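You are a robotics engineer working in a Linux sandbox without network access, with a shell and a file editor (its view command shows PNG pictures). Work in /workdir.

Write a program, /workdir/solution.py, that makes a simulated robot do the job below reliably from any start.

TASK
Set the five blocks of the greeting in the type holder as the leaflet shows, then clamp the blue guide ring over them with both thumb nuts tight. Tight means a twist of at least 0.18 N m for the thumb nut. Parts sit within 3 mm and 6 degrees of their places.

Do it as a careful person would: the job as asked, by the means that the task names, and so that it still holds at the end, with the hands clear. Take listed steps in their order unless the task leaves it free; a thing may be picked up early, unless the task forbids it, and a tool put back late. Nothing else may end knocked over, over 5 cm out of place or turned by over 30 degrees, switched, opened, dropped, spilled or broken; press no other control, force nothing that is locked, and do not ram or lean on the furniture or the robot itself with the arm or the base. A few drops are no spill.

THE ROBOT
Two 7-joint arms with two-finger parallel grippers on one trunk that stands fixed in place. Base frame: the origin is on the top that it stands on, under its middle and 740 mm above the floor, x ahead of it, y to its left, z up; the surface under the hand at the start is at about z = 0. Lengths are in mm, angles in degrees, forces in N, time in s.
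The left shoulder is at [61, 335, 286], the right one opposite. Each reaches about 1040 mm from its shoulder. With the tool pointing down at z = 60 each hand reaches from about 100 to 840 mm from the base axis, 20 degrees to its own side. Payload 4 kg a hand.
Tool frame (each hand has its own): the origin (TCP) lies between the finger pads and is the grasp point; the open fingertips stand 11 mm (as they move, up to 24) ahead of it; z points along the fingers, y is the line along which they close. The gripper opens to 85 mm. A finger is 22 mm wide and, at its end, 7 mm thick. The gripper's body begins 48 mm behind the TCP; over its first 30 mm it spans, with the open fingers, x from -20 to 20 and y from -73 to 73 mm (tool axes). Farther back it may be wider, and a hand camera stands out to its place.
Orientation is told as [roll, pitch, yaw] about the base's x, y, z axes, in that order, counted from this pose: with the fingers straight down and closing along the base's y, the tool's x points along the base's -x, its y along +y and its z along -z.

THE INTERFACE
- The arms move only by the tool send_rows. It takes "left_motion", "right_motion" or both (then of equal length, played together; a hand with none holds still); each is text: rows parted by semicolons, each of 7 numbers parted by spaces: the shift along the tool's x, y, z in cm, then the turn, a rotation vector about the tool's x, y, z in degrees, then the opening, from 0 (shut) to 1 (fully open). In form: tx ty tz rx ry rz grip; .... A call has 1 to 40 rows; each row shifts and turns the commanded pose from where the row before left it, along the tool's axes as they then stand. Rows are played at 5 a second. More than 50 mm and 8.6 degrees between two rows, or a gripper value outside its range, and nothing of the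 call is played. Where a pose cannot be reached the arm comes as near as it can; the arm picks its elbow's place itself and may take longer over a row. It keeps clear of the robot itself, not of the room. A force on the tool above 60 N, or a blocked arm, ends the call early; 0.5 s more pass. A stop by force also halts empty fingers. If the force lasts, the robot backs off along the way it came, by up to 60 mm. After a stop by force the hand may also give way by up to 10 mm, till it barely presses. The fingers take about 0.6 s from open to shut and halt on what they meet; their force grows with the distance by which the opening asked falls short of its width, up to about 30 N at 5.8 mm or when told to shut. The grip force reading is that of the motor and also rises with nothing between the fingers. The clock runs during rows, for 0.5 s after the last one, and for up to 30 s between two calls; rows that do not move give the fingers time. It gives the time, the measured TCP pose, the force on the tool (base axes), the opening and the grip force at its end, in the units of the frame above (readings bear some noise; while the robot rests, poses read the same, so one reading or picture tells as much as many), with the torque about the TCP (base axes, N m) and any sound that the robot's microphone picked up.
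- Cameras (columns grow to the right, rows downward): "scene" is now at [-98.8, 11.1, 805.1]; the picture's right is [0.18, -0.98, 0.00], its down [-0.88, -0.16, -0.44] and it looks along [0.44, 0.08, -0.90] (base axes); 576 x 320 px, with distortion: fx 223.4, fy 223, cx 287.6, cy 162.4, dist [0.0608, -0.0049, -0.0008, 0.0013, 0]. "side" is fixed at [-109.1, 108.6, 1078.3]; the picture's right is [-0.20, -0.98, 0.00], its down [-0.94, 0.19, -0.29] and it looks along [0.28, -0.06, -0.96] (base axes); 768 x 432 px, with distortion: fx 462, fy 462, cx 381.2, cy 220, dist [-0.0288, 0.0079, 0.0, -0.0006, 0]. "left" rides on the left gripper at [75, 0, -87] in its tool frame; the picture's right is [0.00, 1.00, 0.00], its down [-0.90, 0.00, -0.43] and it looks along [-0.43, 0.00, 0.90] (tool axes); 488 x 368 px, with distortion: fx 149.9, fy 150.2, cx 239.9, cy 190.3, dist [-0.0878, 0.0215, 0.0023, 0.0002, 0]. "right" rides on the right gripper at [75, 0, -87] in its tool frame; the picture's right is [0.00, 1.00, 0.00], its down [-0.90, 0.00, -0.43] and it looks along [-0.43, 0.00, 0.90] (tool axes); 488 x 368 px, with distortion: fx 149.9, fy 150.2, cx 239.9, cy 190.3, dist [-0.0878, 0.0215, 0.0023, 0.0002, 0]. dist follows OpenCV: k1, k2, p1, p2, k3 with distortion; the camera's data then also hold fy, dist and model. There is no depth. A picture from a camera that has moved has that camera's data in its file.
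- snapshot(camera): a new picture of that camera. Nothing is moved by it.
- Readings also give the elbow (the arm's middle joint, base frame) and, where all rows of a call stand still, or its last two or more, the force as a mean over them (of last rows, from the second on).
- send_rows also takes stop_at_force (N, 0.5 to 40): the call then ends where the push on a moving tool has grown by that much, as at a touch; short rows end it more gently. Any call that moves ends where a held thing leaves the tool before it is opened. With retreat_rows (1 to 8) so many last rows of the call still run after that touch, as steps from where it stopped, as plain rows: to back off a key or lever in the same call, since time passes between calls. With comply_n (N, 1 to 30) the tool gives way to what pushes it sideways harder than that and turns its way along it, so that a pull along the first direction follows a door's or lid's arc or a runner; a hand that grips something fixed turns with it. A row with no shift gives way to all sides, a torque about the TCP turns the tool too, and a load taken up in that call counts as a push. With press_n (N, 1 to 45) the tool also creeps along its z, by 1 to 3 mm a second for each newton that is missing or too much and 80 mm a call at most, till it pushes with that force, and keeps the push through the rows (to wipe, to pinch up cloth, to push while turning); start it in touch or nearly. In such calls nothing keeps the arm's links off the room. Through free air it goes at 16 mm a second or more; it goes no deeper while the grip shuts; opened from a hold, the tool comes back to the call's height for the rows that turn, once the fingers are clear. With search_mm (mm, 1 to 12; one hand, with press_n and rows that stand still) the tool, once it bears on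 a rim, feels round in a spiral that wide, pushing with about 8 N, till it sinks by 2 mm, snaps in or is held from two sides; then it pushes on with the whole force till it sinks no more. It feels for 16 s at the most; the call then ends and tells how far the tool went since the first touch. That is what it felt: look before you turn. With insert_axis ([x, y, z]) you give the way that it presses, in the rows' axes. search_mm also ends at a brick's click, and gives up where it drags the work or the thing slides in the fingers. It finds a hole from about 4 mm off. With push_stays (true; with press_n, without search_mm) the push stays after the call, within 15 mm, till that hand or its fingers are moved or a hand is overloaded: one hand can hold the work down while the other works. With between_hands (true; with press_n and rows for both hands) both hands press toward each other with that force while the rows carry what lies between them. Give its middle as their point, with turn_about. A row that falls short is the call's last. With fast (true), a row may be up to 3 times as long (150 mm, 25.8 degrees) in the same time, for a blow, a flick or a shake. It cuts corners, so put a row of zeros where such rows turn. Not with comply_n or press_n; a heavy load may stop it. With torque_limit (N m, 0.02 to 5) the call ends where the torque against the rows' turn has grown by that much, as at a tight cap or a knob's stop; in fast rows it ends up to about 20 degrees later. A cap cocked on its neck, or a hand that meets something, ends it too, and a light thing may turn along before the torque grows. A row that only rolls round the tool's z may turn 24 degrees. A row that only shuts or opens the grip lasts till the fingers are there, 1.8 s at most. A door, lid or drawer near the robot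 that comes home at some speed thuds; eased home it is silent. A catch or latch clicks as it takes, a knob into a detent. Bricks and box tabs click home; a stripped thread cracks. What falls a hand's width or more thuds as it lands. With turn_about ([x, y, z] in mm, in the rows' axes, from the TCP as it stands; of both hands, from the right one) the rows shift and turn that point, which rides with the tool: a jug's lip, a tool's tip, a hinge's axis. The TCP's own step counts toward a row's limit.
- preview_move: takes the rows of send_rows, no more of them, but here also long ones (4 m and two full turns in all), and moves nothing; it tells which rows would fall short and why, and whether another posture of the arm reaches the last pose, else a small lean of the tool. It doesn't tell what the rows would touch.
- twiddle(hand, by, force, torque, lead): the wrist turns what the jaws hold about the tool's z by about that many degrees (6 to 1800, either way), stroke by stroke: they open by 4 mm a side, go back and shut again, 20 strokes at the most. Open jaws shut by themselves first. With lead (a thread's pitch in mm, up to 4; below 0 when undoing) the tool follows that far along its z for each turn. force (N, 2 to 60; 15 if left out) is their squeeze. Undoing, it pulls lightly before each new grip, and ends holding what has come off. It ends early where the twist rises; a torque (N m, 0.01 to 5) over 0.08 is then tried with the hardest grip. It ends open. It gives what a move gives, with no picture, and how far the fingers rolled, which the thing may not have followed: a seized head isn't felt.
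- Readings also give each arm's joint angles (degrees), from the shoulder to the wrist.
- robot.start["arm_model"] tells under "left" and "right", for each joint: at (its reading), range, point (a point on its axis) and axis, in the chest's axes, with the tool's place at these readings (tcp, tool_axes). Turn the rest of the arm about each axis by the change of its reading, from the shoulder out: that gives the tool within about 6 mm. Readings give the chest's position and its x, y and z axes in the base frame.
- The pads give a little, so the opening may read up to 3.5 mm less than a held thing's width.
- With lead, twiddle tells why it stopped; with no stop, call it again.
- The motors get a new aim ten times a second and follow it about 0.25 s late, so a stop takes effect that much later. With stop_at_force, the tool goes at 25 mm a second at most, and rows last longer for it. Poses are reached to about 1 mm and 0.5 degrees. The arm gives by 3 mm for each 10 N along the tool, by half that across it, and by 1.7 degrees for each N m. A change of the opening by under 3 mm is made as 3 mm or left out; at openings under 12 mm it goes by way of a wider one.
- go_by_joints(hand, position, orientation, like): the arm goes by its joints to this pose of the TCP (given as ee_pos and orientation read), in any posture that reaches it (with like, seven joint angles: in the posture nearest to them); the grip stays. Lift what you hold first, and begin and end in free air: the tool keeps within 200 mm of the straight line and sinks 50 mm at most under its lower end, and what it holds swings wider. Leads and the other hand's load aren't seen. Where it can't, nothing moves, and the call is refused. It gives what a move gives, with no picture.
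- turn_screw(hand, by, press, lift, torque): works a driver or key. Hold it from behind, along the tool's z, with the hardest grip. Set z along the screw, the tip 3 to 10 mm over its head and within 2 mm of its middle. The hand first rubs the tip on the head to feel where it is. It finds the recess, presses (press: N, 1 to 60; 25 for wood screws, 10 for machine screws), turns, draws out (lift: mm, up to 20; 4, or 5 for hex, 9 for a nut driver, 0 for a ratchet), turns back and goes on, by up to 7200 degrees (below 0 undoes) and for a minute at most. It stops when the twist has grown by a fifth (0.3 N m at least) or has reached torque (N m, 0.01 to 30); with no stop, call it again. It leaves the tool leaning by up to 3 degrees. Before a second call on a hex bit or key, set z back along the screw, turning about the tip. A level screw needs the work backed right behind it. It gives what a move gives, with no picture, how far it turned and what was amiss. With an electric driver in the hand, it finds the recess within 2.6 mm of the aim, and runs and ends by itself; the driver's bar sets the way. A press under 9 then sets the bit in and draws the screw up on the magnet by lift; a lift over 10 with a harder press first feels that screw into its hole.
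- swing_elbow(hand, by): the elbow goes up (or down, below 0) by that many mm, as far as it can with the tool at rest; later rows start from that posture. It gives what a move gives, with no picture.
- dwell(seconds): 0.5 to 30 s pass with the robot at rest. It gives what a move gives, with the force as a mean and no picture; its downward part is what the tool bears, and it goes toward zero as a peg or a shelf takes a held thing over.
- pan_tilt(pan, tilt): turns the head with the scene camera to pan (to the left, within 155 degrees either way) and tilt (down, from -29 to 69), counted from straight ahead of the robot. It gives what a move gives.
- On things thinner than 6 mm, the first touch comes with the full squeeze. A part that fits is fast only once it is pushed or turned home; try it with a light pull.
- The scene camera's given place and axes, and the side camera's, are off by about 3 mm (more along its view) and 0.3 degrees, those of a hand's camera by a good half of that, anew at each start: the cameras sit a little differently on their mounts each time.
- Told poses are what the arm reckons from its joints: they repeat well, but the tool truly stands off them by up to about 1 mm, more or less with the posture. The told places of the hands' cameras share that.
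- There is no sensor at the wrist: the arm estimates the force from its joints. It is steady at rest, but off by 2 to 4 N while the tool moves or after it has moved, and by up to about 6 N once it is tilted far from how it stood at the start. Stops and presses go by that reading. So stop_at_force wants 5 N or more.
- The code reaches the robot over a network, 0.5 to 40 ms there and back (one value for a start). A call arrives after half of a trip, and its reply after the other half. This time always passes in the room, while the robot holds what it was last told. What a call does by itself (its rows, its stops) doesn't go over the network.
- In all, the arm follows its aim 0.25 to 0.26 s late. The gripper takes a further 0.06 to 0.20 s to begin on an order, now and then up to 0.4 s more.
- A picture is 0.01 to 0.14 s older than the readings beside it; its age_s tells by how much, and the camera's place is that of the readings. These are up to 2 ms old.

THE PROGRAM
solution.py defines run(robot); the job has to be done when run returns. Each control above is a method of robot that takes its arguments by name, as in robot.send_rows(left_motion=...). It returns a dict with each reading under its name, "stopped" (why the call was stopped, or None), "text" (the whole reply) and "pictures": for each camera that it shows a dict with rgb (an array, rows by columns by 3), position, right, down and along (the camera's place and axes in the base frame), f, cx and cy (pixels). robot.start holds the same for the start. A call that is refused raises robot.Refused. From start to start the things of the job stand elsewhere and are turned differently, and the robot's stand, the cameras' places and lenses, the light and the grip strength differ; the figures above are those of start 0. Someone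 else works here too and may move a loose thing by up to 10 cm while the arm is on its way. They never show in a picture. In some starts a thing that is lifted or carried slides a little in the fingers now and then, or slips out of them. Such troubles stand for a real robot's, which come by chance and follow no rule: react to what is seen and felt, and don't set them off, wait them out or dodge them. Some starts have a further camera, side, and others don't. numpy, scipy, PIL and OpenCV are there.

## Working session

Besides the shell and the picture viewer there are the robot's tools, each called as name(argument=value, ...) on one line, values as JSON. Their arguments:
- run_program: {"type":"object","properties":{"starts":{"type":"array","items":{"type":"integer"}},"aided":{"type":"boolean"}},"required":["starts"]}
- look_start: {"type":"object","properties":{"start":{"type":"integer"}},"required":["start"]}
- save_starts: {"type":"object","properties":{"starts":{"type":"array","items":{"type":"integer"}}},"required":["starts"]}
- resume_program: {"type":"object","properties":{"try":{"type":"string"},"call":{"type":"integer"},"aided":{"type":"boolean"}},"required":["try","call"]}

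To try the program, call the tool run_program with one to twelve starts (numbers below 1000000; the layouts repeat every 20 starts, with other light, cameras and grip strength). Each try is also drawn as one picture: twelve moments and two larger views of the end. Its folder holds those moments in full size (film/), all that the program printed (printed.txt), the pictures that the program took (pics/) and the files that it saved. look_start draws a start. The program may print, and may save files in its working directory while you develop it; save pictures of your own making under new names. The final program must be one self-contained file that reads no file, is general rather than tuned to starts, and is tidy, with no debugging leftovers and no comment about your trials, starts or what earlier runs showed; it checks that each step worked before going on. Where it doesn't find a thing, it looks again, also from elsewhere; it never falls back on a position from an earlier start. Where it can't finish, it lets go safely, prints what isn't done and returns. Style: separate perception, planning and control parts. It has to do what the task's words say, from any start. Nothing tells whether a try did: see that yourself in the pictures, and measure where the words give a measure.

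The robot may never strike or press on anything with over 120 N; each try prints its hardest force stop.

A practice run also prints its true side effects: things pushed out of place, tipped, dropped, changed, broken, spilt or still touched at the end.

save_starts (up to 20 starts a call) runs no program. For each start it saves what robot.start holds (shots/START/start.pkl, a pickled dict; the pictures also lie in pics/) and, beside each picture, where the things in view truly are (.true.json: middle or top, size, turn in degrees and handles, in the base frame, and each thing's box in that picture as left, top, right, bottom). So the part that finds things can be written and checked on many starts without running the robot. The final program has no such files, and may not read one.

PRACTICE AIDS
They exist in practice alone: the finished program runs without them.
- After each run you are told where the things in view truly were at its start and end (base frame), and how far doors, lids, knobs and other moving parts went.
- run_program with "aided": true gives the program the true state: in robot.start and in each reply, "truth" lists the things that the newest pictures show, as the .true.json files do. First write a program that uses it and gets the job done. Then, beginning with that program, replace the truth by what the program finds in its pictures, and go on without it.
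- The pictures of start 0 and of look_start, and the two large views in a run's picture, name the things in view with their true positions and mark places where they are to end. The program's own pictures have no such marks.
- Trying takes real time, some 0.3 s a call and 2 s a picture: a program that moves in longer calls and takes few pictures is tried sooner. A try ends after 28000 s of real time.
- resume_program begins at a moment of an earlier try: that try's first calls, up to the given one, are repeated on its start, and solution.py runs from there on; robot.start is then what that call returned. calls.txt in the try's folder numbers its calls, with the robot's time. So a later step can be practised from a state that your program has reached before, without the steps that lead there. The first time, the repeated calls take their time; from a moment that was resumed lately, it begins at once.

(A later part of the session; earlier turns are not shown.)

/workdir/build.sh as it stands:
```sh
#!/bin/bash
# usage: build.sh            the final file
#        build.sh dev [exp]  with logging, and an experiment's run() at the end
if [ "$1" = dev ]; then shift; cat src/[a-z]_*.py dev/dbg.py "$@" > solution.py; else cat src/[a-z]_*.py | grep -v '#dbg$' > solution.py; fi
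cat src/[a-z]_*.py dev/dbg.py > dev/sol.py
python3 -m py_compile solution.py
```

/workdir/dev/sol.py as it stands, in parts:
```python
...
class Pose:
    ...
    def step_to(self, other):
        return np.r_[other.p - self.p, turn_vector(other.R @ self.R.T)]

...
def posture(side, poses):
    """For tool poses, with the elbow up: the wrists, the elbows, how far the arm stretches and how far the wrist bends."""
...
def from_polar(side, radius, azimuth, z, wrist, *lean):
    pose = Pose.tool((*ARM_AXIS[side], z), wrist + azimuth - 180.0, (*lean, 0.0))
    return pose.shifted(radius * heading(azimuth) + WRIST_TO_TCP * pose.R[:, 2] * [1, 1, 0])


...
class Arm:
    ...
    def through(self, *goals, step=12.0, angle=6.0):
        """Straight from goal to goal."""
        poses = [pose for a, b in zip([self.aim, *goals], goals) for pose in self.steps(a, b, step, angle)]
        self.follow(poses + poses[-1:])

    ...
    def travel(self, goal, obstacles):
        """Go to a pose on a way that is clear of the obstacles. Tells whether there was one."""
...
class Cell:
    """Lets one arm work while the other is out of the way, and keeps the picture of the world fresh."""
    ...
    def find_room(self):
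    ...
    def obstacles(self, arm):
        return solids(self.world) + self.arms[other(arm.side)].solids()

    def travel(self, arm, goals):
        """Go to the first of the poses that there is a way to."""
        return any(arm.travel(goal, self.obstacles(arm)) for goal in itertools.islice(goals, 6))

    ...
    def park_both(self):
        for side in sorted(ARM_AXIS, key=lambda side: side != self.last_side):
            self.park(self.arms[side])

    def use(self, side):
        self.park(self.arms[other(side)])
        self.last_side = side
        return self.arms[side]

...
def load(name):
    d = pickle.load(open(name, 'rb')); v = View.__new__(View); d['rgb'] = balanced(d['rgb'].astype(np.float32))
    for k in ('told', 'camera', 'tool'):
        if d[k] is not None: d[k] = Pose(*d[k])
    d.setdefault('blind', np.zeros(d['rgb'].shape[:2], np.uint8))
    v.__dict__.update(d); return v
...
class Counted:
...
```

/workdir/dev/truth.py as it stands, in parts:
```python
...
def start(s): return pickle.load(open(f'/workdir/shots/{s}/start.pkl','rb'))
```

```bash
cd /workdir && grep -n "" runs/019_start14/printed.txt | grep -v "track\|identify\|sureness\|stray" | sed -n '40,150p' | cut -c1-250; python3 - <<'EOF'
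import pickle
S=pickle.load(open('/workdir/shots/14/start.pkl','rb'))
for side in ('left','right'):
    m=S['arm_model'][side]
    print(side, m if not isinstance(m,dict) else {k:v for k,v in m.items()})
EOF
```

```text
62:   [38] thing rest [ 488.29 -323.76    0.  ] yaw 134.62 tilt 0.00 False 0.0
63:== checkpoint 38 ['a'] real 84
64:   [38] move a right False False 0 from [ 137.08 -221.27   11.5 ] yaw 44.05 tilt 0.00 to [ 360.  -360.    11.5] yaw 30.00 tilt 0.00 tool [ 144.2  -214.37   33.75] yaw 44.05 tilt 156.00 14.0
65:   [39] no way to [ 144.2  -214.37   79.1 ] yaw 44.05 tilt 156.00
66:Trying again: no way to the a
67:== checkpoint 39 ['a'] real 86
68:   [40] move a right False False 0 from [ 137.08 -221.27   11.5 ] yaw 44.05 tilt 0.00 to [ 360.  -360.    11.5] yaw 30.00 tilt 0.00 tool [ 147.38 -211.3    33.2 ] yaw 44.05 tilt 144.00 14.0
69:   [41] no way to [ 147.38 -211.3    78.34] yaw 44.05 tilt 144.00
70:Trying again: no way to the a
71:== checkpoint 41 ['a'] real 90
72:   [41] move a right False False 0 from [ 137.08 -221.27   11.5 ] yaw 44.05 tilt 0.00 to [ 360.  -360.    11.5] yaw 0.00 tilt 0.00 tool [ 127.14 -211.     33.13] yaw 134.05 tilt 144.00 18.0
73:   [45] elbow [   8. -111.  642.] [ 63.8 -97.1 636. ]
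74:   [46] view [ 127. -211.   79.]
75:   [50] view [ 180. -219.   76.]
80:Trying again: the arm fell short
81:== checkpoint 51 ['a'] real 113
82:   [51] hint a [ 136. -219.   12.] 0 1.07 True
83:   [54] elbow [  59. -336.  707.] [   0.1 -332.9  702. ]
84:   [57] view [ 171. -214.   64.]
87:   [60] view [ 146. -222.   65.]
90:   [63] view [ 130. -183.   65.]
92:   [66] elbow [107.  26. 573.] [ 55.1  17.1 566.9]
93:   [67] view [ 143. -215.   65.]
104:   [67] hint unknown [ 276. -297.   12.] 0 0.96 False
105:   [72] elbow [ 212. -328.  679.] [ 213.2 -382.   674. ]
106:   [73] view [ 294. -328.   66.]
112:   [73] hint unknown [ 316. -231.   12.] 0 2.0 False
113:   [76] view [ 328. -265.   66.]
117:   [80] hint a [ 136. -219.   12.] 1 1.07 True
118:   [83] view [ 124. -220.   65.]
121:   [86] view [ 143. -214.   65.]
125:   [89] view [ 130. -183.   65.]
127:   [92] elbow [109.  23. 570.] [143.9  28.1 566.9]
128:   [93] view [ 145. -221.   65.]
133:   [93] hint a [ 136. -219.   12.] 2 1.07 True
134:   [96] view [ 171. -214.   65.]
137:   [99] view [ 146. -222.   65.]
140:   [102] view [ 131. -183.   65.]
142:   [105] elbow [108.  26. 573.] [ 64.   18.9 569.9]
143:   [106] view [ 144. -214.   66.]
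150:   [111] view [ 212. -534.   64.]
151:   [111] holder fit [ 237.71 -511.66    0.05] yaw 48.46 tilt 0.01 0.95 197 33
152:   [114] view [ 241. -501.   64.]
153:   [114] holder fit [ 238.13 -511.43   -0.03] yaw 48.42 tilt 0.01 0.98 126 35
155:   [117] view [ 244. -517.   64.]
156:   [117] holder fit [ 237.87 -511.8    -0.01] yaw 48.48 tilt 0.03 0.97 109 28
157:   [120] elbow [ 170. -449.  674.] [ 213.  -410.8  669. ]
158:   [121] view [ 229. -514.   64.]
159:   [121] holder fit [ 238.2  -511.6     0.02] yaw 48.40 tilt 0.01 0.97 148 33
160:   [121] sits a [(0.41, [-2.0, -0.8]), (0.25, [4.2, 4.2]), (0.28, [-4.2, -0.7]), (0.22, [4.2, -0.7])]
161:   [130] hint unknown [ 143. -224.   12.] 0 4.0 False
162:   [133] view [ 123. -194.   65.]
167:   [133] move a right False False 0 from [ 135.76 -219.43   11.5 ] yaw 43.93 tilt 0.00 to [ 360.  -360.    11.5] yaw 150.00 tilt 0.00 tool [ 125.85 -209.14   33.13] yaw -46.07 tilt 144.00 18.0
168:   [139] view [ 125. -208.   78.]
173:   [143] grip a 17.9 [-0.9  0.1  0.1 -0.  -0.1 -0.2]
174:   [148] view [ 351. -372.   88.]
175:   [148] ring fit [ 487.92 -324.47   17.21] yaw 134.49 tilt 0.11 0.99 156 24 32 32.0
178:   [150] set down a -0.3
179:== checkpoint 152 ['a'] real 374
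180:   [152] hint a [ 360. -360.   12.] 0 0.0 False
181:   [156] view [ 355. -395.   66.]
182:   [156] ring fit [ 487.92 -324.43   17.33] yaw 134.62 tilt 0.02 1.0 154 25 32 32.0
187:   [156] move a right True False 0 from [ 359.86 -358.45   11.5 ] yaw 149.37 tilt 0.00 to [ 215.78 -515.77   17.52] yaw 48.40 tilt 0.01 tool [ 359.86 -358.45   36.39] yaw -30.63 tilt 180.00 14.0
188:   [160] elbow [ 227. -345.  672.] [ 239.1 -252.2  658.1]
189:   [161] view [ 359. -357.   79.]
190:   [161] ring fit [ 487.66 -323.94   17.52] yaw 134.68 tilt 0.23 0.98 137 25 30 30.0
194:   [164] grip a 14.0 [-0.3  0.   0.3 -0.  -0.1  0.2]
195:   [165] likeness 0.91
196:   [165] in hand a [ 1.7  0.9  0.   0.  -0.   0. ]
197:   [169] elbow [ 148. -408.  690.] [ 461.  -264.1  395. ]
198:   [170] view [ 242. -488.   91.]
199:   [170] holder fit [ 237.8  -511.48    0.02] yaw 48.60 tilt 0.01 0.94 146 36
200:   [170] likeness 0.83
201:   [170] in hand a [-0.1 -0.2  0.  -0.  -0.   0. ]
202:   [172] settle [ 0.05 -0.53  0.23 -0.14 -0.   -0.1 ]
203:   [173] view [ 220. -513.   69.]
204:   [173] likeness 0.83
205:   [173] in hand a [-0.1   0.    0.01 -0.    0.    0.  ]
206:   [175] height [ 2.7 -1.6  6.2]
207:   [176] pushed [-1.4  0.8  7.7] [2.7, -4.6, -0.1]
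208:== checkpoint 178 ['have'] real 428
209:   [182] elbow [ 184. -427.  676.] [ 366.1 -258.1  566. ]
210:   [183] view [ 253. -478.   65.]
211:   [183] holder fit [ 238.14 -511.26    0.01] yaw 48.52 tilt 0.05 0.97 197 33
212:   [184] preview right hand would fall short: row 7, 8 (row 7: joint 4, 6, 7 at its end (1 is at the shoulder); short by 5.0 mm and 6.0 degrees; another posture of the arm reaches the last pose)
213:   [185] preview right hand would fall short: row 7, 8, 12 (row 7: joint 4, 6, 7 at its end (1 is at the shoulder); short by 2.0 mm and 3.0 degrees; another posture of the arm reaches the last pose)
214:   [186] preview right hand would fall short: row 11, 12 (row 11: joint 6, 7 at its end (1 is at the shoulder); short by 5.0 mm and 7.0 degrees; another posture of the arm reaches the last pose)
215:   [187] preview right hand would fall short: row 7, 11 (row 7: joint 4, 6, 7 at its end (1 is at the shoulder); short by 1.0 mm and 3.0 degrees; another posture of the arm reaches the last pose)
216:   [188] preview right hand would fall short: row 11, 12 (row 11: joint 6, 7 at its end (1 is at the shoulder); short by 1.0 mm and 5.0 degrees; another posture of the arm reaches the last pose)
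217:   [188] no way to [ 228.52 -515.21   65.01] yaw -158.09 tilt 180.00
218:   [189] preview right hand would fall short: row 6, 7, 8, 9, 10 (row 6: joint 6, 7 at its end (1 is at the shoulder); short by 4.0 mm and 4.0 degrees; another posture of the arm reaches the last pose)
219:   [190] preview right hand would fall short: row 11, 12, 13, 14, 15, 16 (row 11: joint 4, 6, 7 at its end (1 is at the shoulder); short by 11.0 mm and 1.0 degrees; another posture of the arm reaches the last pose)
220:   [191] preview right hand would fall short: row 9, 10, 11, 12, 13, 14, 15 (row 9: joint 6, 7 at its end (1 is at the shoulder); short by 8.0 mm and 5.0 degrees; another posture of the arm reaches the last pose)
221:   [192] preview right hand would fall short: row 12, 13, 14, 15, 16, 17 (row 12: joint 4, 6, 7 at its end (1 is at the shoulder); short by 10.0 mm and 0.0 degrees; another posture of the arm reaches the last pose)
222:   [193] preview right hand would fall short: row 9, 10, 11, 12, 13, 14, 15, 16 (row 9: joint 6, 7 at its end (1 is at the shoulder); short by 6.0 mm and 5.0 degrees; another posture of the arm reaches the last pose)
223:   [193] no way to [ 256.77 -517.64   76.5 ] yaw -157.39 tilt 165.00
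224:Trying again: 416.92640281763374 is not a number from -400 to 400
225:== checkpoint 198 ['have'] real 443
226:Trying again: 435.7976397060736 is not a number from -400 to 400
227:== checkpoint 201 ['have'] real 446
228:Trying again: 435.7456856519336 is not a number from -400 to 400
229:== checkpoint 204 ['have'] real 447
230:Trying again: 435.7456856519336 is not a number from -400 to 400
231:== checkpoint 207 ['have'] real 449
232:Trying again: 435.7456856519336 is not a number from -400 to 400
233:== checkpoint 210 ['have'] real 450
234:Trying again: 435.7456856519336 is not a number from -400 to 400
235:== checkpoint 213 ['have'] real 451
236:Trying again: 435.7456856519336 is not a number from -400 to 400
237:== checkpoint 216 ['have'] real 452
238:Trying again: 435.7456856519336 is not a number from -400 to 400
left {'at': [42.25, 27.27, -11.52, 81.95, 5.53, 71.23, 125.66], 'range': [[-175.0, 175.0], [-126.0, 126.0], [-175.0, 175.0], [2.0, 145.0], [-175.0, 175.0], [-117.0, 117.0], [-175.0, 175.0]], 'point': [[60.0, 330.0, -128.3], [63.6, 334.0, 0.0], [139.3, 273.9, 187.0], [205.6, 205.2, 374.6], [315.8, 41.0, 308.5], [374.2, -40.6, 274.6], [374.2, -41.0, 107.1]], 'axis': [[0.0, 0.0, -1.0], [0.6724, 0.7402, 0.0], [0.3392, -0.3081, 0.8888], [0.7902, 0.6059, -0.0915], [0.5528, -0.7693, -0.3201], [0.8121, 0.5836, -0.0002], [0.0009, -0.0015, -1.0]], 'slides': [False, False, False, False, False, False, False], 'tcp': [374.3, -41.2, -34.9], 'tool_axes': [[-1.0, -0.0007, -0.0009], [-0.0007, 1.0, -0.0015], [0.0009, -0.0015, -1.0]]}
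right {'at': [29.05, 19.58, 64.31, 95.59, -18.07, 76.24, -141.61], 'range': [[-175.0, 175.0], [-126.0, 126.0], [-175.0, 175.0], [2.0, 145.0], [-175.0, 175.0], [-117.0, 117.0], [-175.0, 175.0]], 'point': [[60.0, -330.0, -128.3], [62.6, -334.7, 0.0], [127.3, -306.0, 198.2], [192.4, -266.7, 394.5], [354.7, -387.2, 343.3], [435.5, -450.9, 318.3], [435.8, -451.0, 150.8]], 'axis': [[0.0, 0.0, 1.0], [-0.4856, 0.8742, 0.0], [-0.293, -0.1628, -0.9422], [0.5316, 0.7913, -0.302], [-0.7624, 0.6024, 0.2364], [0.6198, 0.7847, -0.0007], [-0.0007, 0.0015, 1.0]], 'slides': [False, False, False, False, False, False, False], 'tcp': [435.9, -451.2, 8.8], 'tool_axes': [[-1.0, -0.0015, -0.0007], [-0.0015, 1.0, -0.0015], [0.0007, -0.0015, -1.0]]}
```

View /workdir/runs/019_start14/film.png

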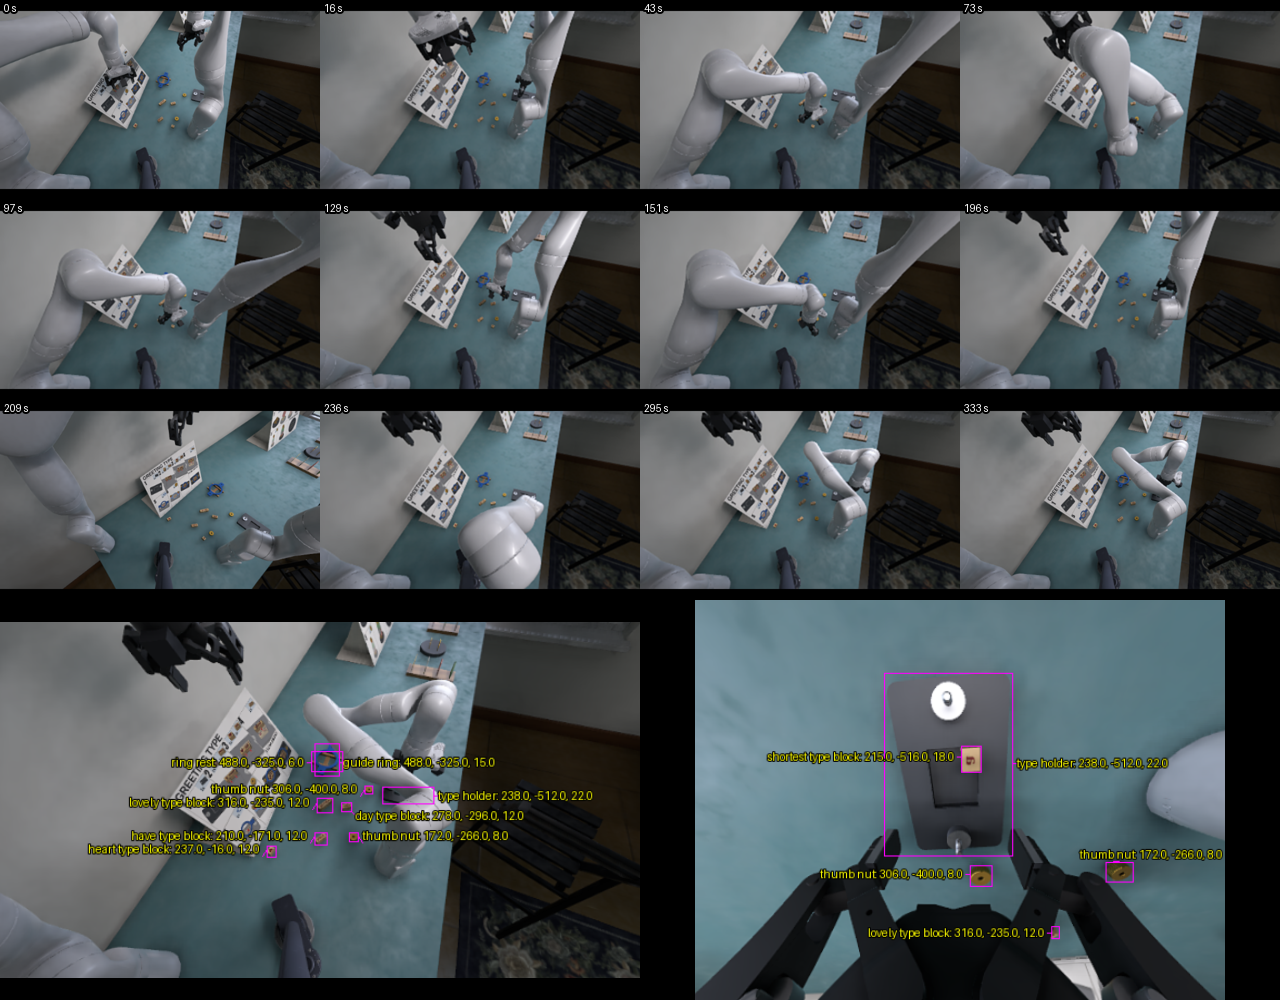

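```bash
cd /workdir && cat > dev/e30.py <<'EOF'
def run(robot):
    robot = Counted(robot)
    cell = Cell(robot); cell.find_room(); cell.park_both()
    arm = cell.use('right')
    def line(tag):
        up = posture(arm.side, [arm.pose])
        print(tag, 'stretch %.0f' % up[2][0], 'elbow off %.0f' % np.linalg.norm(up[1][0]-arm.elbow), 'q', np.round(arm.reply['right_joint angles']), 'miss', arm.aim.step_to(arm.pose).round(1), flush=True)
    for wrist in (0, -90, 90, -140):
        for az in (-45,):
            goal = from_polar('right', 400., az, 90., wrist, 0, 0)
            if not arm.travel(goal, cell.obstacles(arm)): print('no way'); continue
            line('start w%d' % wrist)
            try:
                for r in (340, 310, 290, 275, 265, 255, 245, 235, 235, 260, 300, 400):
                    arm.through(from_polar('right', r, az, 90., wrist, 0, 0), step=20.0)
                    line('  r%d' % r)
            except Setback as e: print('setback', e)
    cell.park_both()
EOF
./build.sh dev dev/e30.py
```

```text
(no output)
```

run_program(starts=[14], aided=true)

```text
start 14: the program ran to its end; ended at 92 s after 64 calls; force stops 0; side effects: none; picture: runs/020_start14/film.png
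truly, at the start (base frame, mm): type holder middle [238.0, -512.0, 22.0], turned 49.0 degrees; have type block middle [210.0, -171.0, 12.0], turned 102.0 degrees; shortest type block middle [137.0, -220.0, 12.0], turned 44.0 degrees; day type block middle [278.0, -296.0, 12.0], turned -99.0 degrees; heart type block middle [237.0, -16.0, 12.0], turned 125.0 degrees; lovely type block middle [316.0, -235.0, 12.0], turned 107.0 degrees; guide ring middle [488.0, -325.0, 15.0], turned -45.0 degrees; thumb nut middle [306.0, -400.0, 8.0], turned -180.0 degrees; thumb nut middle [172.0, -266.0, 8.0], turned -8.0 degrees; leaflet middle [465.0, -29.0, 133.0], turned -41.0 degrees; ring rest middle [488.0, -325.0, 6.0], turned -45.0 degrees
truly, at the end (base frame, mm): type holder middle [238.0, -512.0, 22.0], turned 49.0 degrees; have type block middle [210.0, -171.0, 12.0], turned 102.0 degrees; shortest type block middle [137.0, -220.0, 12.0], turned 44.0 degrees; day type block middle [278.0, -296.0, 12.0], turned -99.0 degrees; heart type block middle [237.0, -16.0, 12.0], turned 125.0 degrees; lovely type block middle [316.0, -235.0, 12.0], turned 107.0 degrees; guide ring middle [488.0, -325.0, 15.0], turned -45.0 degrees; thumb nut middle [306.0, -400.0, 8.0], turned -180.0 degrees; thumb nut middle [172.0, -266.0, 8.0], turned -8.0 degrees
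4  0.9 -0.2 -0.1 -0.4 -0.2]
  r275 stretch 296 elbow off 53 q [108. -21. 152. 136.  22.  26.  71.] miss [ 0.  -0.  -0.4 -0.1 -0.4 -0.2]
  r265 stretch 287 elbow off 52 q [107. -20. 152. 138.  22.  25.  71.] miss [-0.4  0.5 -0.5 -0.  -0.3 -0.2]
  r255 stretch 278 elbow off 50 q [106. -19. 151. 140.  22.  25.  71.] miss [ 0.2  0.2  0.5 -0.  -0.3 -0.2]
  r245 stretch 269 elbow off 48 q [106. -18. 151. 141.  22.  24.  71.] miss [-0.   0.2  0.4 -0.  -0.3 -0.2]
  r235 stretch 260 elbow off 43 q [107. -17. 153. 143.  20.  23.  73.] miss [ 0.1  0.2  0.1 -0.  -0.3 -0.2]
  r235 stretch 260 elbow off 43 q [107. -17. 153. 143.  20.  23.  73.] miss [ 0.2  0.2  0.1 -0.  -0.3 -0.2]
  r260 stretch 282 elbow off 49 q [108. -20. 152. 139.  21.  25.  72.] miss [ 0.2  0.8 -0.1 -0.  -0.3 -0.2]
  r300 stretch 320 elbow off 57 q [109. -23. 152. 132.  22.  29.  71.] miss [ 0.4  0.5 -0.2 -0.  -0.3 -0.2]
  r400 stretch 414 elbow off 68 q [113. -32. 154. 114.  22.  38.  72.] miss [-0.4  0.6 -0.2  0.1 -0.2 -0.2]
start w-140 stretch 414 elbow off 53 q [ 116.  -31.  159.  114.   18.   38. -153.] miss [-0.   0.3  0.2 -0.  -0.3  0.2]
  r340 stretch 357 elbow off 48 q [ 114.  -26.  158.  125.   18.   32. -154.] miss [-0.3  0.6 -0.4 -0.  -0.3 -0.3]
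  r310 stretch 328 elbow off 44 q [ 113.  -23.  158.  130.   17.   29. -154.] miss [-0.5  0.2  0.  -0.  -0.3 -0.3]
  r290 stretch 310 elbow off 42 q [ 112.  -22.  158.  134.   17.   27. -154.] miss [-0.1  0.1 -0.2 -0.  -0.3 -0.3]
  r275 stretch 296 elbow off 41 q [ 112.  -20.  158.  136.   17.   26. -154.] miss [-0.1  0.8 -0.3 -0.  -0.2 -0.3]
  r265 stretch 287 elbow off 39 q [ 111.  -19.  157.  138.   17.   25. -154.] miss [-0.4  0.4  0.5 -0.  -0.3 -0.3]
  r255 stretch 278 elbow off 37 q [ 111.  -19.  157.  139.   17.   24. -154.] miss [-0.3  0.2  0.1 -0.  -0.2 -0.3]
  r245 stretch 269 elbow off 36 q [ 111.  -18.  157.  141.   17.   23. -154.] miss [ 0.1  0.9 -0.4 -0.  -0.2 -0.3]
  r235 stretch 260 elbow off 34 q [ 110.  -17.  157.  143.   17.   22. -153.] miss [ 0.   0.1 -0.4 -0.  -0.2 -0.3]
  r235 stretch 260 elbow off 35 q [ 110.  -17.  157.  143.   17.   22. -153.] miss [ 0.1  0.1 -0.4  0.1 -0.2 -0.3]
  r260 stretch 283 elbow off 39 q [ 111.  -19.  157.  138.   17.   25. -154.] miss [-0.1  0.1 -0.2  0.1 -0.2 -0.3]
  r300 stretch 320 elbow off 45 q [ 112.  -23.  157.  132.   18.   28. -155.] miss [ 0.1  0.5  0.   0.1 -0.2 -0.3]
  r400 stretch 415 elbow off 52 q [ 116.  -31.  159.  114.   18.   38. -154.] miss [-0.5 -0.3 -0.1  0.1 -0.2 -0.3]
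```

```bash
cd /workdir && cut -c1-110 runs/020_start14/printed.txt | head -36; sed -n '160,200p' runs/019_start14/calls.txt | tr '\n' ';'; python3 - <<'EOF'
import pickle,numpy as np
for s in range(20):
    S=pickle.load(open(f'/workdir/shots/{s}/start.pkl','rb'))
    print(s, np.round(S['left_joint angles']), np.round(S['right_joint angles']))
EOF
```

```text
   [7] elbow [ 209. -478.  651.] [ 164.9 -526.1  644. ]
start w0 stretch 416 elbow off 65 q [114. -32. 155. 114.  21.  39. -17.] miss [ 0.4  0.3  0.4  0.   0.  -0.1]
  r340 stretch 358 elbow off 69 q [109. -27. 151. 125.  24.  33. -21.] miss [-0.3  0.7  0.1  0.   0.  -0.1]
  r310 stretch 329 elbow off 65 q [108. -25. 150. 130.  24.  30. -21.] miss [-0.6  0.5  0.3  0.   0.  -0.1]
  r290 stretch 311 elbow off 62 q [107. -23. 150. 134.  24.  28. -22.] miss [-0.2  0.7  0.   0.   0.  -0.1]
  r275 stretch 297 elbow off 60 q [106. -22. 150. 136.  24.  27. -22.] miss [ 0.4  0.9 -0.4  0.   0.  -0.1]
  r265 stretch 288 elbow off 58 q [105. -21. 149. 138.  24.  26. -22.] miss [ 0.   0.8  0.5  0.   0.  -0.1]
  r255 stretch 279 elbow off 52 q [106. -20. 150. 139.  23.  25. -20.] miss [ 0.1  0.4  0.2  0.   0.  -0.1]
  r245 stretch 270 elbow off 51 q [105. -19. 150. 141.  23.  24. -20.] miss [-0.3  0.4  0.1  0.   0.  -0.1]
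  r235 stretch 261 elbow off 49 q [105. -18. 150. 143.  23.  23. -20.] miss [ 0.3  0.5  0.2  0.   0.  -0.1]
  r235 stretch 261 elbow off 49 q [105. -18. 150. 143.  23.  23. -20.] miss [ 0.3  0.5  0.1  0.   0.  -0.1]
  r260 stretch 284 elbow off 55 q [106. -20. 150. 139.  23.  26. -21.] miss [-0.   0.6  0.   0.1  0.1 -0.1]
  r300 stretch 321 elbow off 64 q [107. -24. 150. 132.  24.  30. -22.] miss [-0.1  0.6  0.1  0.1  0.1 -0.1]
  r400 stretch 416 elbow off 77 q [111. -33. 151. 114.  25.  40. -21.] miss [ 0.1  0.2  0.3  0.   0.  -0.1]
start w-90 stretch 415 elbow off 67 q [ 113.  -32.  154.  114.   22.   39. -108.] miss [ 0.1  0.5  0.   0.1 -0
  r340 stretch 357 elbow off 61 q [ 111.  -27.  153.  125.   22.   33. -108.] miss [-0.6  0.5  0.2  0.1 -0.2 -
  r310 stretch 330 elbow off 57 q [ 109.  -24.  153.  130.   22.   30. -108.] miss [ 0.2  0.3  0.6  0.1 -0.2 -
  r290 stretch 311 elbow off 55 q [ 108.  -22.  153.  134.   22.   28. -108.] miss [-0.2  0.2 -0.3  0.1 -0.2 -
  r275 stretch 296 elbow off 53 q [ 108.  -21.  152.  136.   22.   26. -108.] miss [-0.4  0.4 -0.3  0.1 -0.2 -
  r265 stretch 288 elbow off 51 q [ 107.  -20.  152.  138.   22.   26. -108.] miss [-0.1  0.7 -0.1  0.1 -0.1 -
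  r255 stretch 278 elbow off 49 q [ 107.  -19.  152.  140.   22.   25. -108.] miss [-0.3  0.5 -0.3  0.1 -0.2 -
  r245 stretch 270 elbow off 47 q [ 106.  -19.  152.  141.   22.   24. -108.] miss [ 0.4  0.6 -0.2  0.1 -0.1 -
  r235 stretch 260 elbow off 46 q [ 106.  -18.  152.  143.   21.   23. -108.] miss [ 0.2  1.  -0.4  0.1 -0.2 -
  r235 stretch 260 elbow off 46 q [ 106.  -18.  152.  143.   21.   23. -108.] miss [ 0.2  0.9 -0.5  0.1 -0.1 -
  r260 stretch 283 elbow off 50 q [ 106.  -20.  151.  139.   22.   25. -108.] miss [-0.4  0.2  0.3  0.1 -0.1 -
  r300 stretch 320 elbow off 59 q [ 108.  -24.  152.  132.   22.   29. -109.] miss [ 0.1  0.9  0.   0.1 -0.1 -
  r400 stretch 415 elbow off 70 q [ 112.  -32.  153.  114.   22.   39. -108.] miss [-0.   0.8 -0.2  0.1 -0.1 -
   [36] elbow [ 208. -479.  651.] [ 178.8 -508.1  648.2]
start w90 stretch 414 elbow off 42 q [119. -31. 163. 114.  14.  37.  80.] miss [ 0.5  0.2  0.3 -0.1 -0.4 -0.2]
  r340 stretch 357 elbow off 60 q [111. -27. 154. 125.  21.  32.  72.] miss [-0.2  0.1  0.5 -0.1 -0.4 -0.2]
  r310 stretch 328 elbow off 57 q [110. -24. 153. 130.  22.  30.  71.] miss [-0.2  0.7  0.2 -0.1 -0.4 -0.2]
  r290 stretch 309 elbow off 55 q [108. -22. 152. 134.  22.  28.  71.] miss [-0.4  0.9 -0.2 -0.1 -0.4 -0.2]
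  r275 stretch 296 elbow off 53 q [108. -21. 152. 136.  22.  26.  71.] miss [ 0.  -0.  -0.4 -0.1 -0.4 -0.2]
  r265 stretch 287 elbow off 52 q [107. -20. 152. 138.  22.  25.  71.] miss [-0.4  0.5 -0.5 -0.  -0.3 -0.2]
  r255 stretch 278 elbow off 50 q [106. -19. 151. 140.  22.  25.  71.] miss [ 0.2  0.2  0.5 -0.  -0.3 -0.2]
  r245 stretch 269 elbow off 48 q [106. -18. 151. 141.  22.  24.  71.] miss [-0.   0.2  0.4 -0.  -0.3 -0.2]
160 271.8 s swing_elbow;161 271.8 s snapshot;162 272.9 s send_rows;163 275.4 s send_rows;164 276.5 s send_rows;165 276.5 s snapshot;166 278.4 s send_rows;167 278.4 s preview_move;168 284.9 s send_rows;169 286.2 s swing_elbow;170 286.2 s snapshot;171 287.6 s send_rows;172 288.9 s send_rows;173 288.9 s snapshot;174 291.3 s send_rows;175 292.6 s send_rows;176 294.8 s send_rows;177 295.9 s send_rows;178 297.6 s send_rows;179 299.2 s send_rows;180 299.2 s preview_move;181 301.1 s send_rows;182 303.6 s swing_elbow;183 303.6 s snapshot;184 303.7 s preview_move;185 303.8 s preview_move;186 303.8 s preview_move;187 303.8 s preview_move;188 303.8 s preview_move;189 303.8 s preview_move;190 303.8 s preview_move;191 303.8 s preview_move;192 303.8 s preview_move;193 303.8 s preview_move;194 303.9 s preview_move;195 306.2 s send_rows;196 306.2 s preview_move;197 307.8 s send_rows;198 307.8 s preview_move;199 310.1 s send_rows;200 310.2 s preview_move;0 [  14.   31.   52.   79.  -24.   82. -143.] [ 38.  18.  -6.  89.   2.  73. 135.]
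1 [  -8.    5.   28.   96.   -3.   80. -144.] [ 52.  23.   5.  76.  -2.  81. 133.]
2 [ 16.  36. -29.  56.  17.  91. 141.] [-34.  33. -65.  84.  30.  82. 148.]
3 [  -4.   28.   38.   78.  -17.   80. -138.] [ 50.  24.   0.  67.  -0.  88. 130.]
4 [  -1.   20.   38.   93.  -13.   71. -139.] [ 52.  28.   0.  73.  -0.  79. 128.]
5 [ -25.   25.   18.   86.   -8.   71. -136.] [ 49.  25.  -1.  70.   1.  85. 129.]
6 [  8.  21. -32.  80.  11.  81. 141.] [-40.  32. -80.  84.  32.  89. 142.]
7 [ -12.   14.   28.   84.   -6.   84. -140.] [ 51.  26.   0.  73.  -0.  81. 130.]
8 [   3.   10.   35.   91.   -6.   80. -148.] [ 53.  27.   2.  64.  -1.  89. 128.]
9 [  -8.    5.   27.   94.   -2.   82. -145.] [ 50.  25.   1.  77.  -0.  78. 131.]
10 [ -25.   23.   24.   75.   -9.   84. -132.] [ 52.  23.   6.  74.  -2.  83. 134.]
11 [  22.   13.   55.   91.  -11.   81. -146.] [ 48.  23.   0.  78.  -0.  79. 132.]
12 [   1.   18.   36.   88.  -11.   77. -144.] [ 52.  27.   0.  75.  -0.  78. 129.]
13 [ -53.   33. -103.   98.   32.   90.  128.] [ 23.  28. -20.  81.  10.  73. 137.]
14 [ 42.  27. -12.  82.   6.  71. 126.] [  29.   20.   64.   96.  -18.   76. -142.]
15 [  20.   17.   53.  102.  -14.   69. -143.] [ 46.  22.  -0.  83.   0.  74. 133.]
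16 [ -19.   18.   28.   79.   -8.   85. -133.] [ 46.  23.  -1.  87.   1.  70. 133.]
17 [   1.   21.   38.   88.  -13.   75. -142.] [ 52.  27.   0.  68.   0.  85. 128.]
18 [ 25.  13. -18.  86.   4.  82. 137.] [113. -32.  68. 104.  30.  90. 132.]
19 [ -12.   26.   28.   86.  -12.   72. -139.] [ 51.  28.   0.  80.  -0.  72. 129.]
```

```bash
cd /workdir && grep -n "" runs/019_start12/printed.txt | sed -n '/move nut left True/,/hint nut/p' | head -60 | cut -c1-160; grep -n "\[37[2-9]\]\|\[380\]" runs/019_start16/printed.txt | cut -c1-200; grep -n "posture(\|in_reach(\|polar(" src/*.py | cut -c1-170
```

```text
261:   [246] move nut left True False 0 from [268.65 184.46   7.56] yaw 0.00 tilt 0.01 to [435.11 278.26  38.24] yaw 40.53 tilt 0.01 tool [268.66 184.46  28.02]
262:   [250] view [268. 185.  76.]
263:   [250] holder fit [389.64 240.54  -0.53] yaw 40.43 tilt 0.03 0.57 54 33
264:   [250] track nut [-0.4  0.2  0. ] 0.115
265:   [254] grip nut 25.6 [ 0.1  0.5 -0.4  0.4  0.1 -0.1]
266:   [255] likeness 0.97
267:   [255] in hand nut [ 1.48  0.49 -0.   -0.    0.    0.  ]
268:   [259] view [398. 282.  81.]
269:   [259] holder fit [388.91 240.15  -0.  ] yaw 40.41 tilt 0.00 0.69 33 30
270:   [259] likeness 0.98
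271:   [259] in hand nut [-0.21  0.07 -0.    0.    0.   -0.  ]
272:   [262] view [355. 249.  81.]
273:   [262] holder fit [389.09 240.18  -0.1 ] yaw 40.35 tilt 0.00 0.7 49 35
274:Trying again: the holder is not where it can be filled
275:== checkpoint 262 ['nut'] real 567
276:   [266] view [358. 341.  81.]
277:   [266] holder fit [388.56 238.97  -0.48] yaw 40.34 tilt 0.01 0.77 67 40
278:   [268] set down nut -0.3
279:   [270] hint nut [361. 340.   8.] 0 0.0 False
296:   [280] move nut left True False 0 from [359.8  340.34   7.51] yaw 59.80 tilt 0.00 to [343.86 200.5   38.18] yaw 40.53 tilt 0.01 tool [359.79 340.34  27.97
297:   [284] view [359. 341.  76.]
298:   [284] holder fit [388.65 239.92  -0.06] yaw 40.51 tilt 0.01 0.82 71 41
299:   [284] track nut [0.1 0.3 0. ] 0.062
300:   [288] grip nut 26.0 [ 0.6 -0.1  0.1  0.4 -0.1 -0.1]
301:   [289] likeness 0.98
302:   [289] in hand nut [ 1.31  0.53 -0.    0.    0.   -0.  ]
303:   [293] view [309. 213.  81.]
304:   [293] holder fit [388.86 240.28  -0.25] yaw 40.17 tilt 0.01 0.69 56 39
305:   [293] likeness 0.98
306:   [293] in hand nut [ 0.19 -0.12 -0.   -0.    0.    0.  ]
307:   [296] settle [-0.18 -0.13  0.54 -0.02 -0.31  0.07]
308:   [297] view [341. 203.  74.]
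309:   [297] likeness 0.98
310:   [297] in hand nut [-0.18  0.12  0.   -0.    0.   -0.  ]
311:   [299] peck [0. 0.] [ 0.8 -0.5  6.1 -0.1  0.2 -0.2]
312:   [300] twiddle [343.3 202.4  62.4] 39.6 473.1 ['fingers rolled: 950.0', 'strokes: 6']
313:   [301] twiddle [342.4 202.3  59.2] 38.4 544.7 ['fingers rolled: 900.0', 'strokes: 6']
314:   [302] twiddle [342.3 203.3  56.2] 38.8 610.8 ['fingers rolled: 720.0', 'strokes: 6']
315:   [304] twiddle [341.5 203.2  65.4] 38.8 685.8 ['fingers rolled: 456.0', 'strokes: 8']
316:   [306] STOP the twist at the wrist rose to the torque asked for
317:   [306] twiddle [340.1 202.9  61.8] 39.2 721.8 ['fingers rolled: 61.0', 'strokes: 4']
318:   [307] twiddle [340.6 202.7  62.2] 39.2 730.4 ['fingers rolled: 120.0', 'strokes: 2']
319:   [308] twiddle [339.4 202.6  63.3] 39.6 794.7 ['fingers rolled: 381.0', 'strokes: 7']
320:   [309] STOP the twist at the wrist rose to the torque asked for
321:   [309] twiddle [339.8 203.4  64.2] 38.8 827.5 ['fingers rolled: 222.0', 'strokes: 4']
322:   [315] pressed 0.5
323:== checkpoint 316 ['nut'] real 1379
324:== checkpoint 316 ['nut'] real 1379
325:   [316] move nut left False False 0 from [ 95.15 198.16   7.49] yaw 0.00 tilt 0.00 to [300.  140.    7.5] yaw 0.00 tilt 0.00 tool [100.02 189.72  29.35] ya
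326:   [320] view [ 99. 190.  78.]
327:   [320] track nut [-1.5 -0.1 -0. ] 0.065
328:   [323] grip nut 25.6 [ 0.1 -1.1  0.2  0.1 -0.2  0.1]
329:   [327] view [304. 132.  83.]
330:   [329] set down nut 0.1
331:== checkpoint 331 ['nut'] real 1417
332:   [331] hint nut [300. 140.   8.] 0 0.0 False
343:   [341] move nut left True False 0 from [299.59 140.09   7.51] yaw 0.12 tilt 0.00 to [432.95 277.13  38.32] yaw 38.36 tilt 0.01 tool [299.59 140.09  27.96]
344:   [347] view [299. 141.  76.]
345:   [347] holder fit [390.79 236.    -0.68] yaw 37.96 tilt 0.03 0.46 39 18
346:   [347] track nut [-0.3  0.5  0. ] 0.113
386:   [372] preview left hand would fall short: row 7, 8, 9, 10, 11, 12, 13, 14, 15, 16, 17, 18, 21, 22, 23, 24, 25 (row 7: joint 1 at its end (1 is at the shoulder); short by 7.0 mm and 6.0 degrees;
387:   [372] no way to [167.83  56.37  76.5 ] yaw 63.53 tilt 165.00
388:   [372] stray ring 6533 flat 1.240 [206.81 165.22  18.25] yaw 72.86 tilt 0.00 free 1.242 [207.01 165.38  18.39] yaw 72.86 tilt 0.75
389:   [372] stray purity 0.99
390:   [372] ring fit [206.53 165.16  18.6 ] yaw 72.65 tilt 0.20 0.99 470 27 95 95.0
391:   [372] found ring [206.53 165.16  18.  ] yaw 72.65 tilt 0.00 False False
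392:   [372] hint unknown [101. 597.  12.] 0 0.34 False
393:   [377] elbow [ 91. 480. 678.] [-19. 533. 646.]
394:   [378] view [107. 532.  56.]
397:   [380] hint unknown [101. 597.  12.] 1 0.34 False
src/f_plan.py:54:def posture(side, poses):
src/f_plan.py:67:def in_reach(side, poses, spare=0.0):
src/f_plan.py:68:    wrists, _, stretch, bend = posture(side, poses)
src/f_plan.py:78:    wrists, elbows, _, _ = posture(side, poses)
src/f_plan.py:84:def polar(side, pose):
src/f_plan.py:92:def from_polar(side, radius, azimuth, z, wrist, *lean):
src/f_plan.py:99:    wrist = abs(polar(side, pose)[3])
src/f_plan.py:100:    if wrist > WRIST_LIMIT or not in_reach(side, [pose], 4.0):
src/f_plan.py:102:    stretch = posture(side, [pose])[2][0]
src/f_plan.py:115:    return all(in_reach(side, part) and clearances(side, part, opening, obstacles).min() > 0 for part in (poses[:1], poses[1:]))
src/f_plan.py:150:    a, b = polar(side, start), polar(side, goal)
src/f_plan.py:172:        probes = [from_polar(side, *(p + s * (q - p))) for p, q in way for s in np.linspace(0, 1, int(3 * leg_size(p, q)) + 3)[1:]]
src/f_plan.py:175:        elif in_reach(side, probes, -6.0) and np.all(clearances(side, probes, opening, obstacles, load) > needed):
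src/f_plan.py:176:            yield [from_polar(side, *(p + s * (q - p))) for p, q in way for s in eased(leg_size(p, q) * (1.0 if load is None else 1.5))]
src/f_plan.py:184:        return from_polar(side, radius, azimuth, 520.0, turned, *(15.0 * heading(azimuth - 90))[:2])
src/f_plan.py:187:        return 0.5 * abs(azimuth - polar(side, start)[1]) - min(620.0, *(apart(pose_at(300.0, azimuth, 0.0).p, point) for point in sight))
src/g_grasp.py:164:    return strain(side, tool) + (np.inf if kind == "nut" and abs(polar(side, tool)[3]) > 50 else 0.0)
src/g_grasp.py:279:    if not in_reach(side, [Pose.tool(stud, 0.0) for stud in studs], 12.0):
src/m_arm.py:53:        return joint + wrap(polar(self.side, self.aim)[3] - joint)
src/m_arm.py:177:        upright = posture(self.side, [self.pose])[1][0]
```

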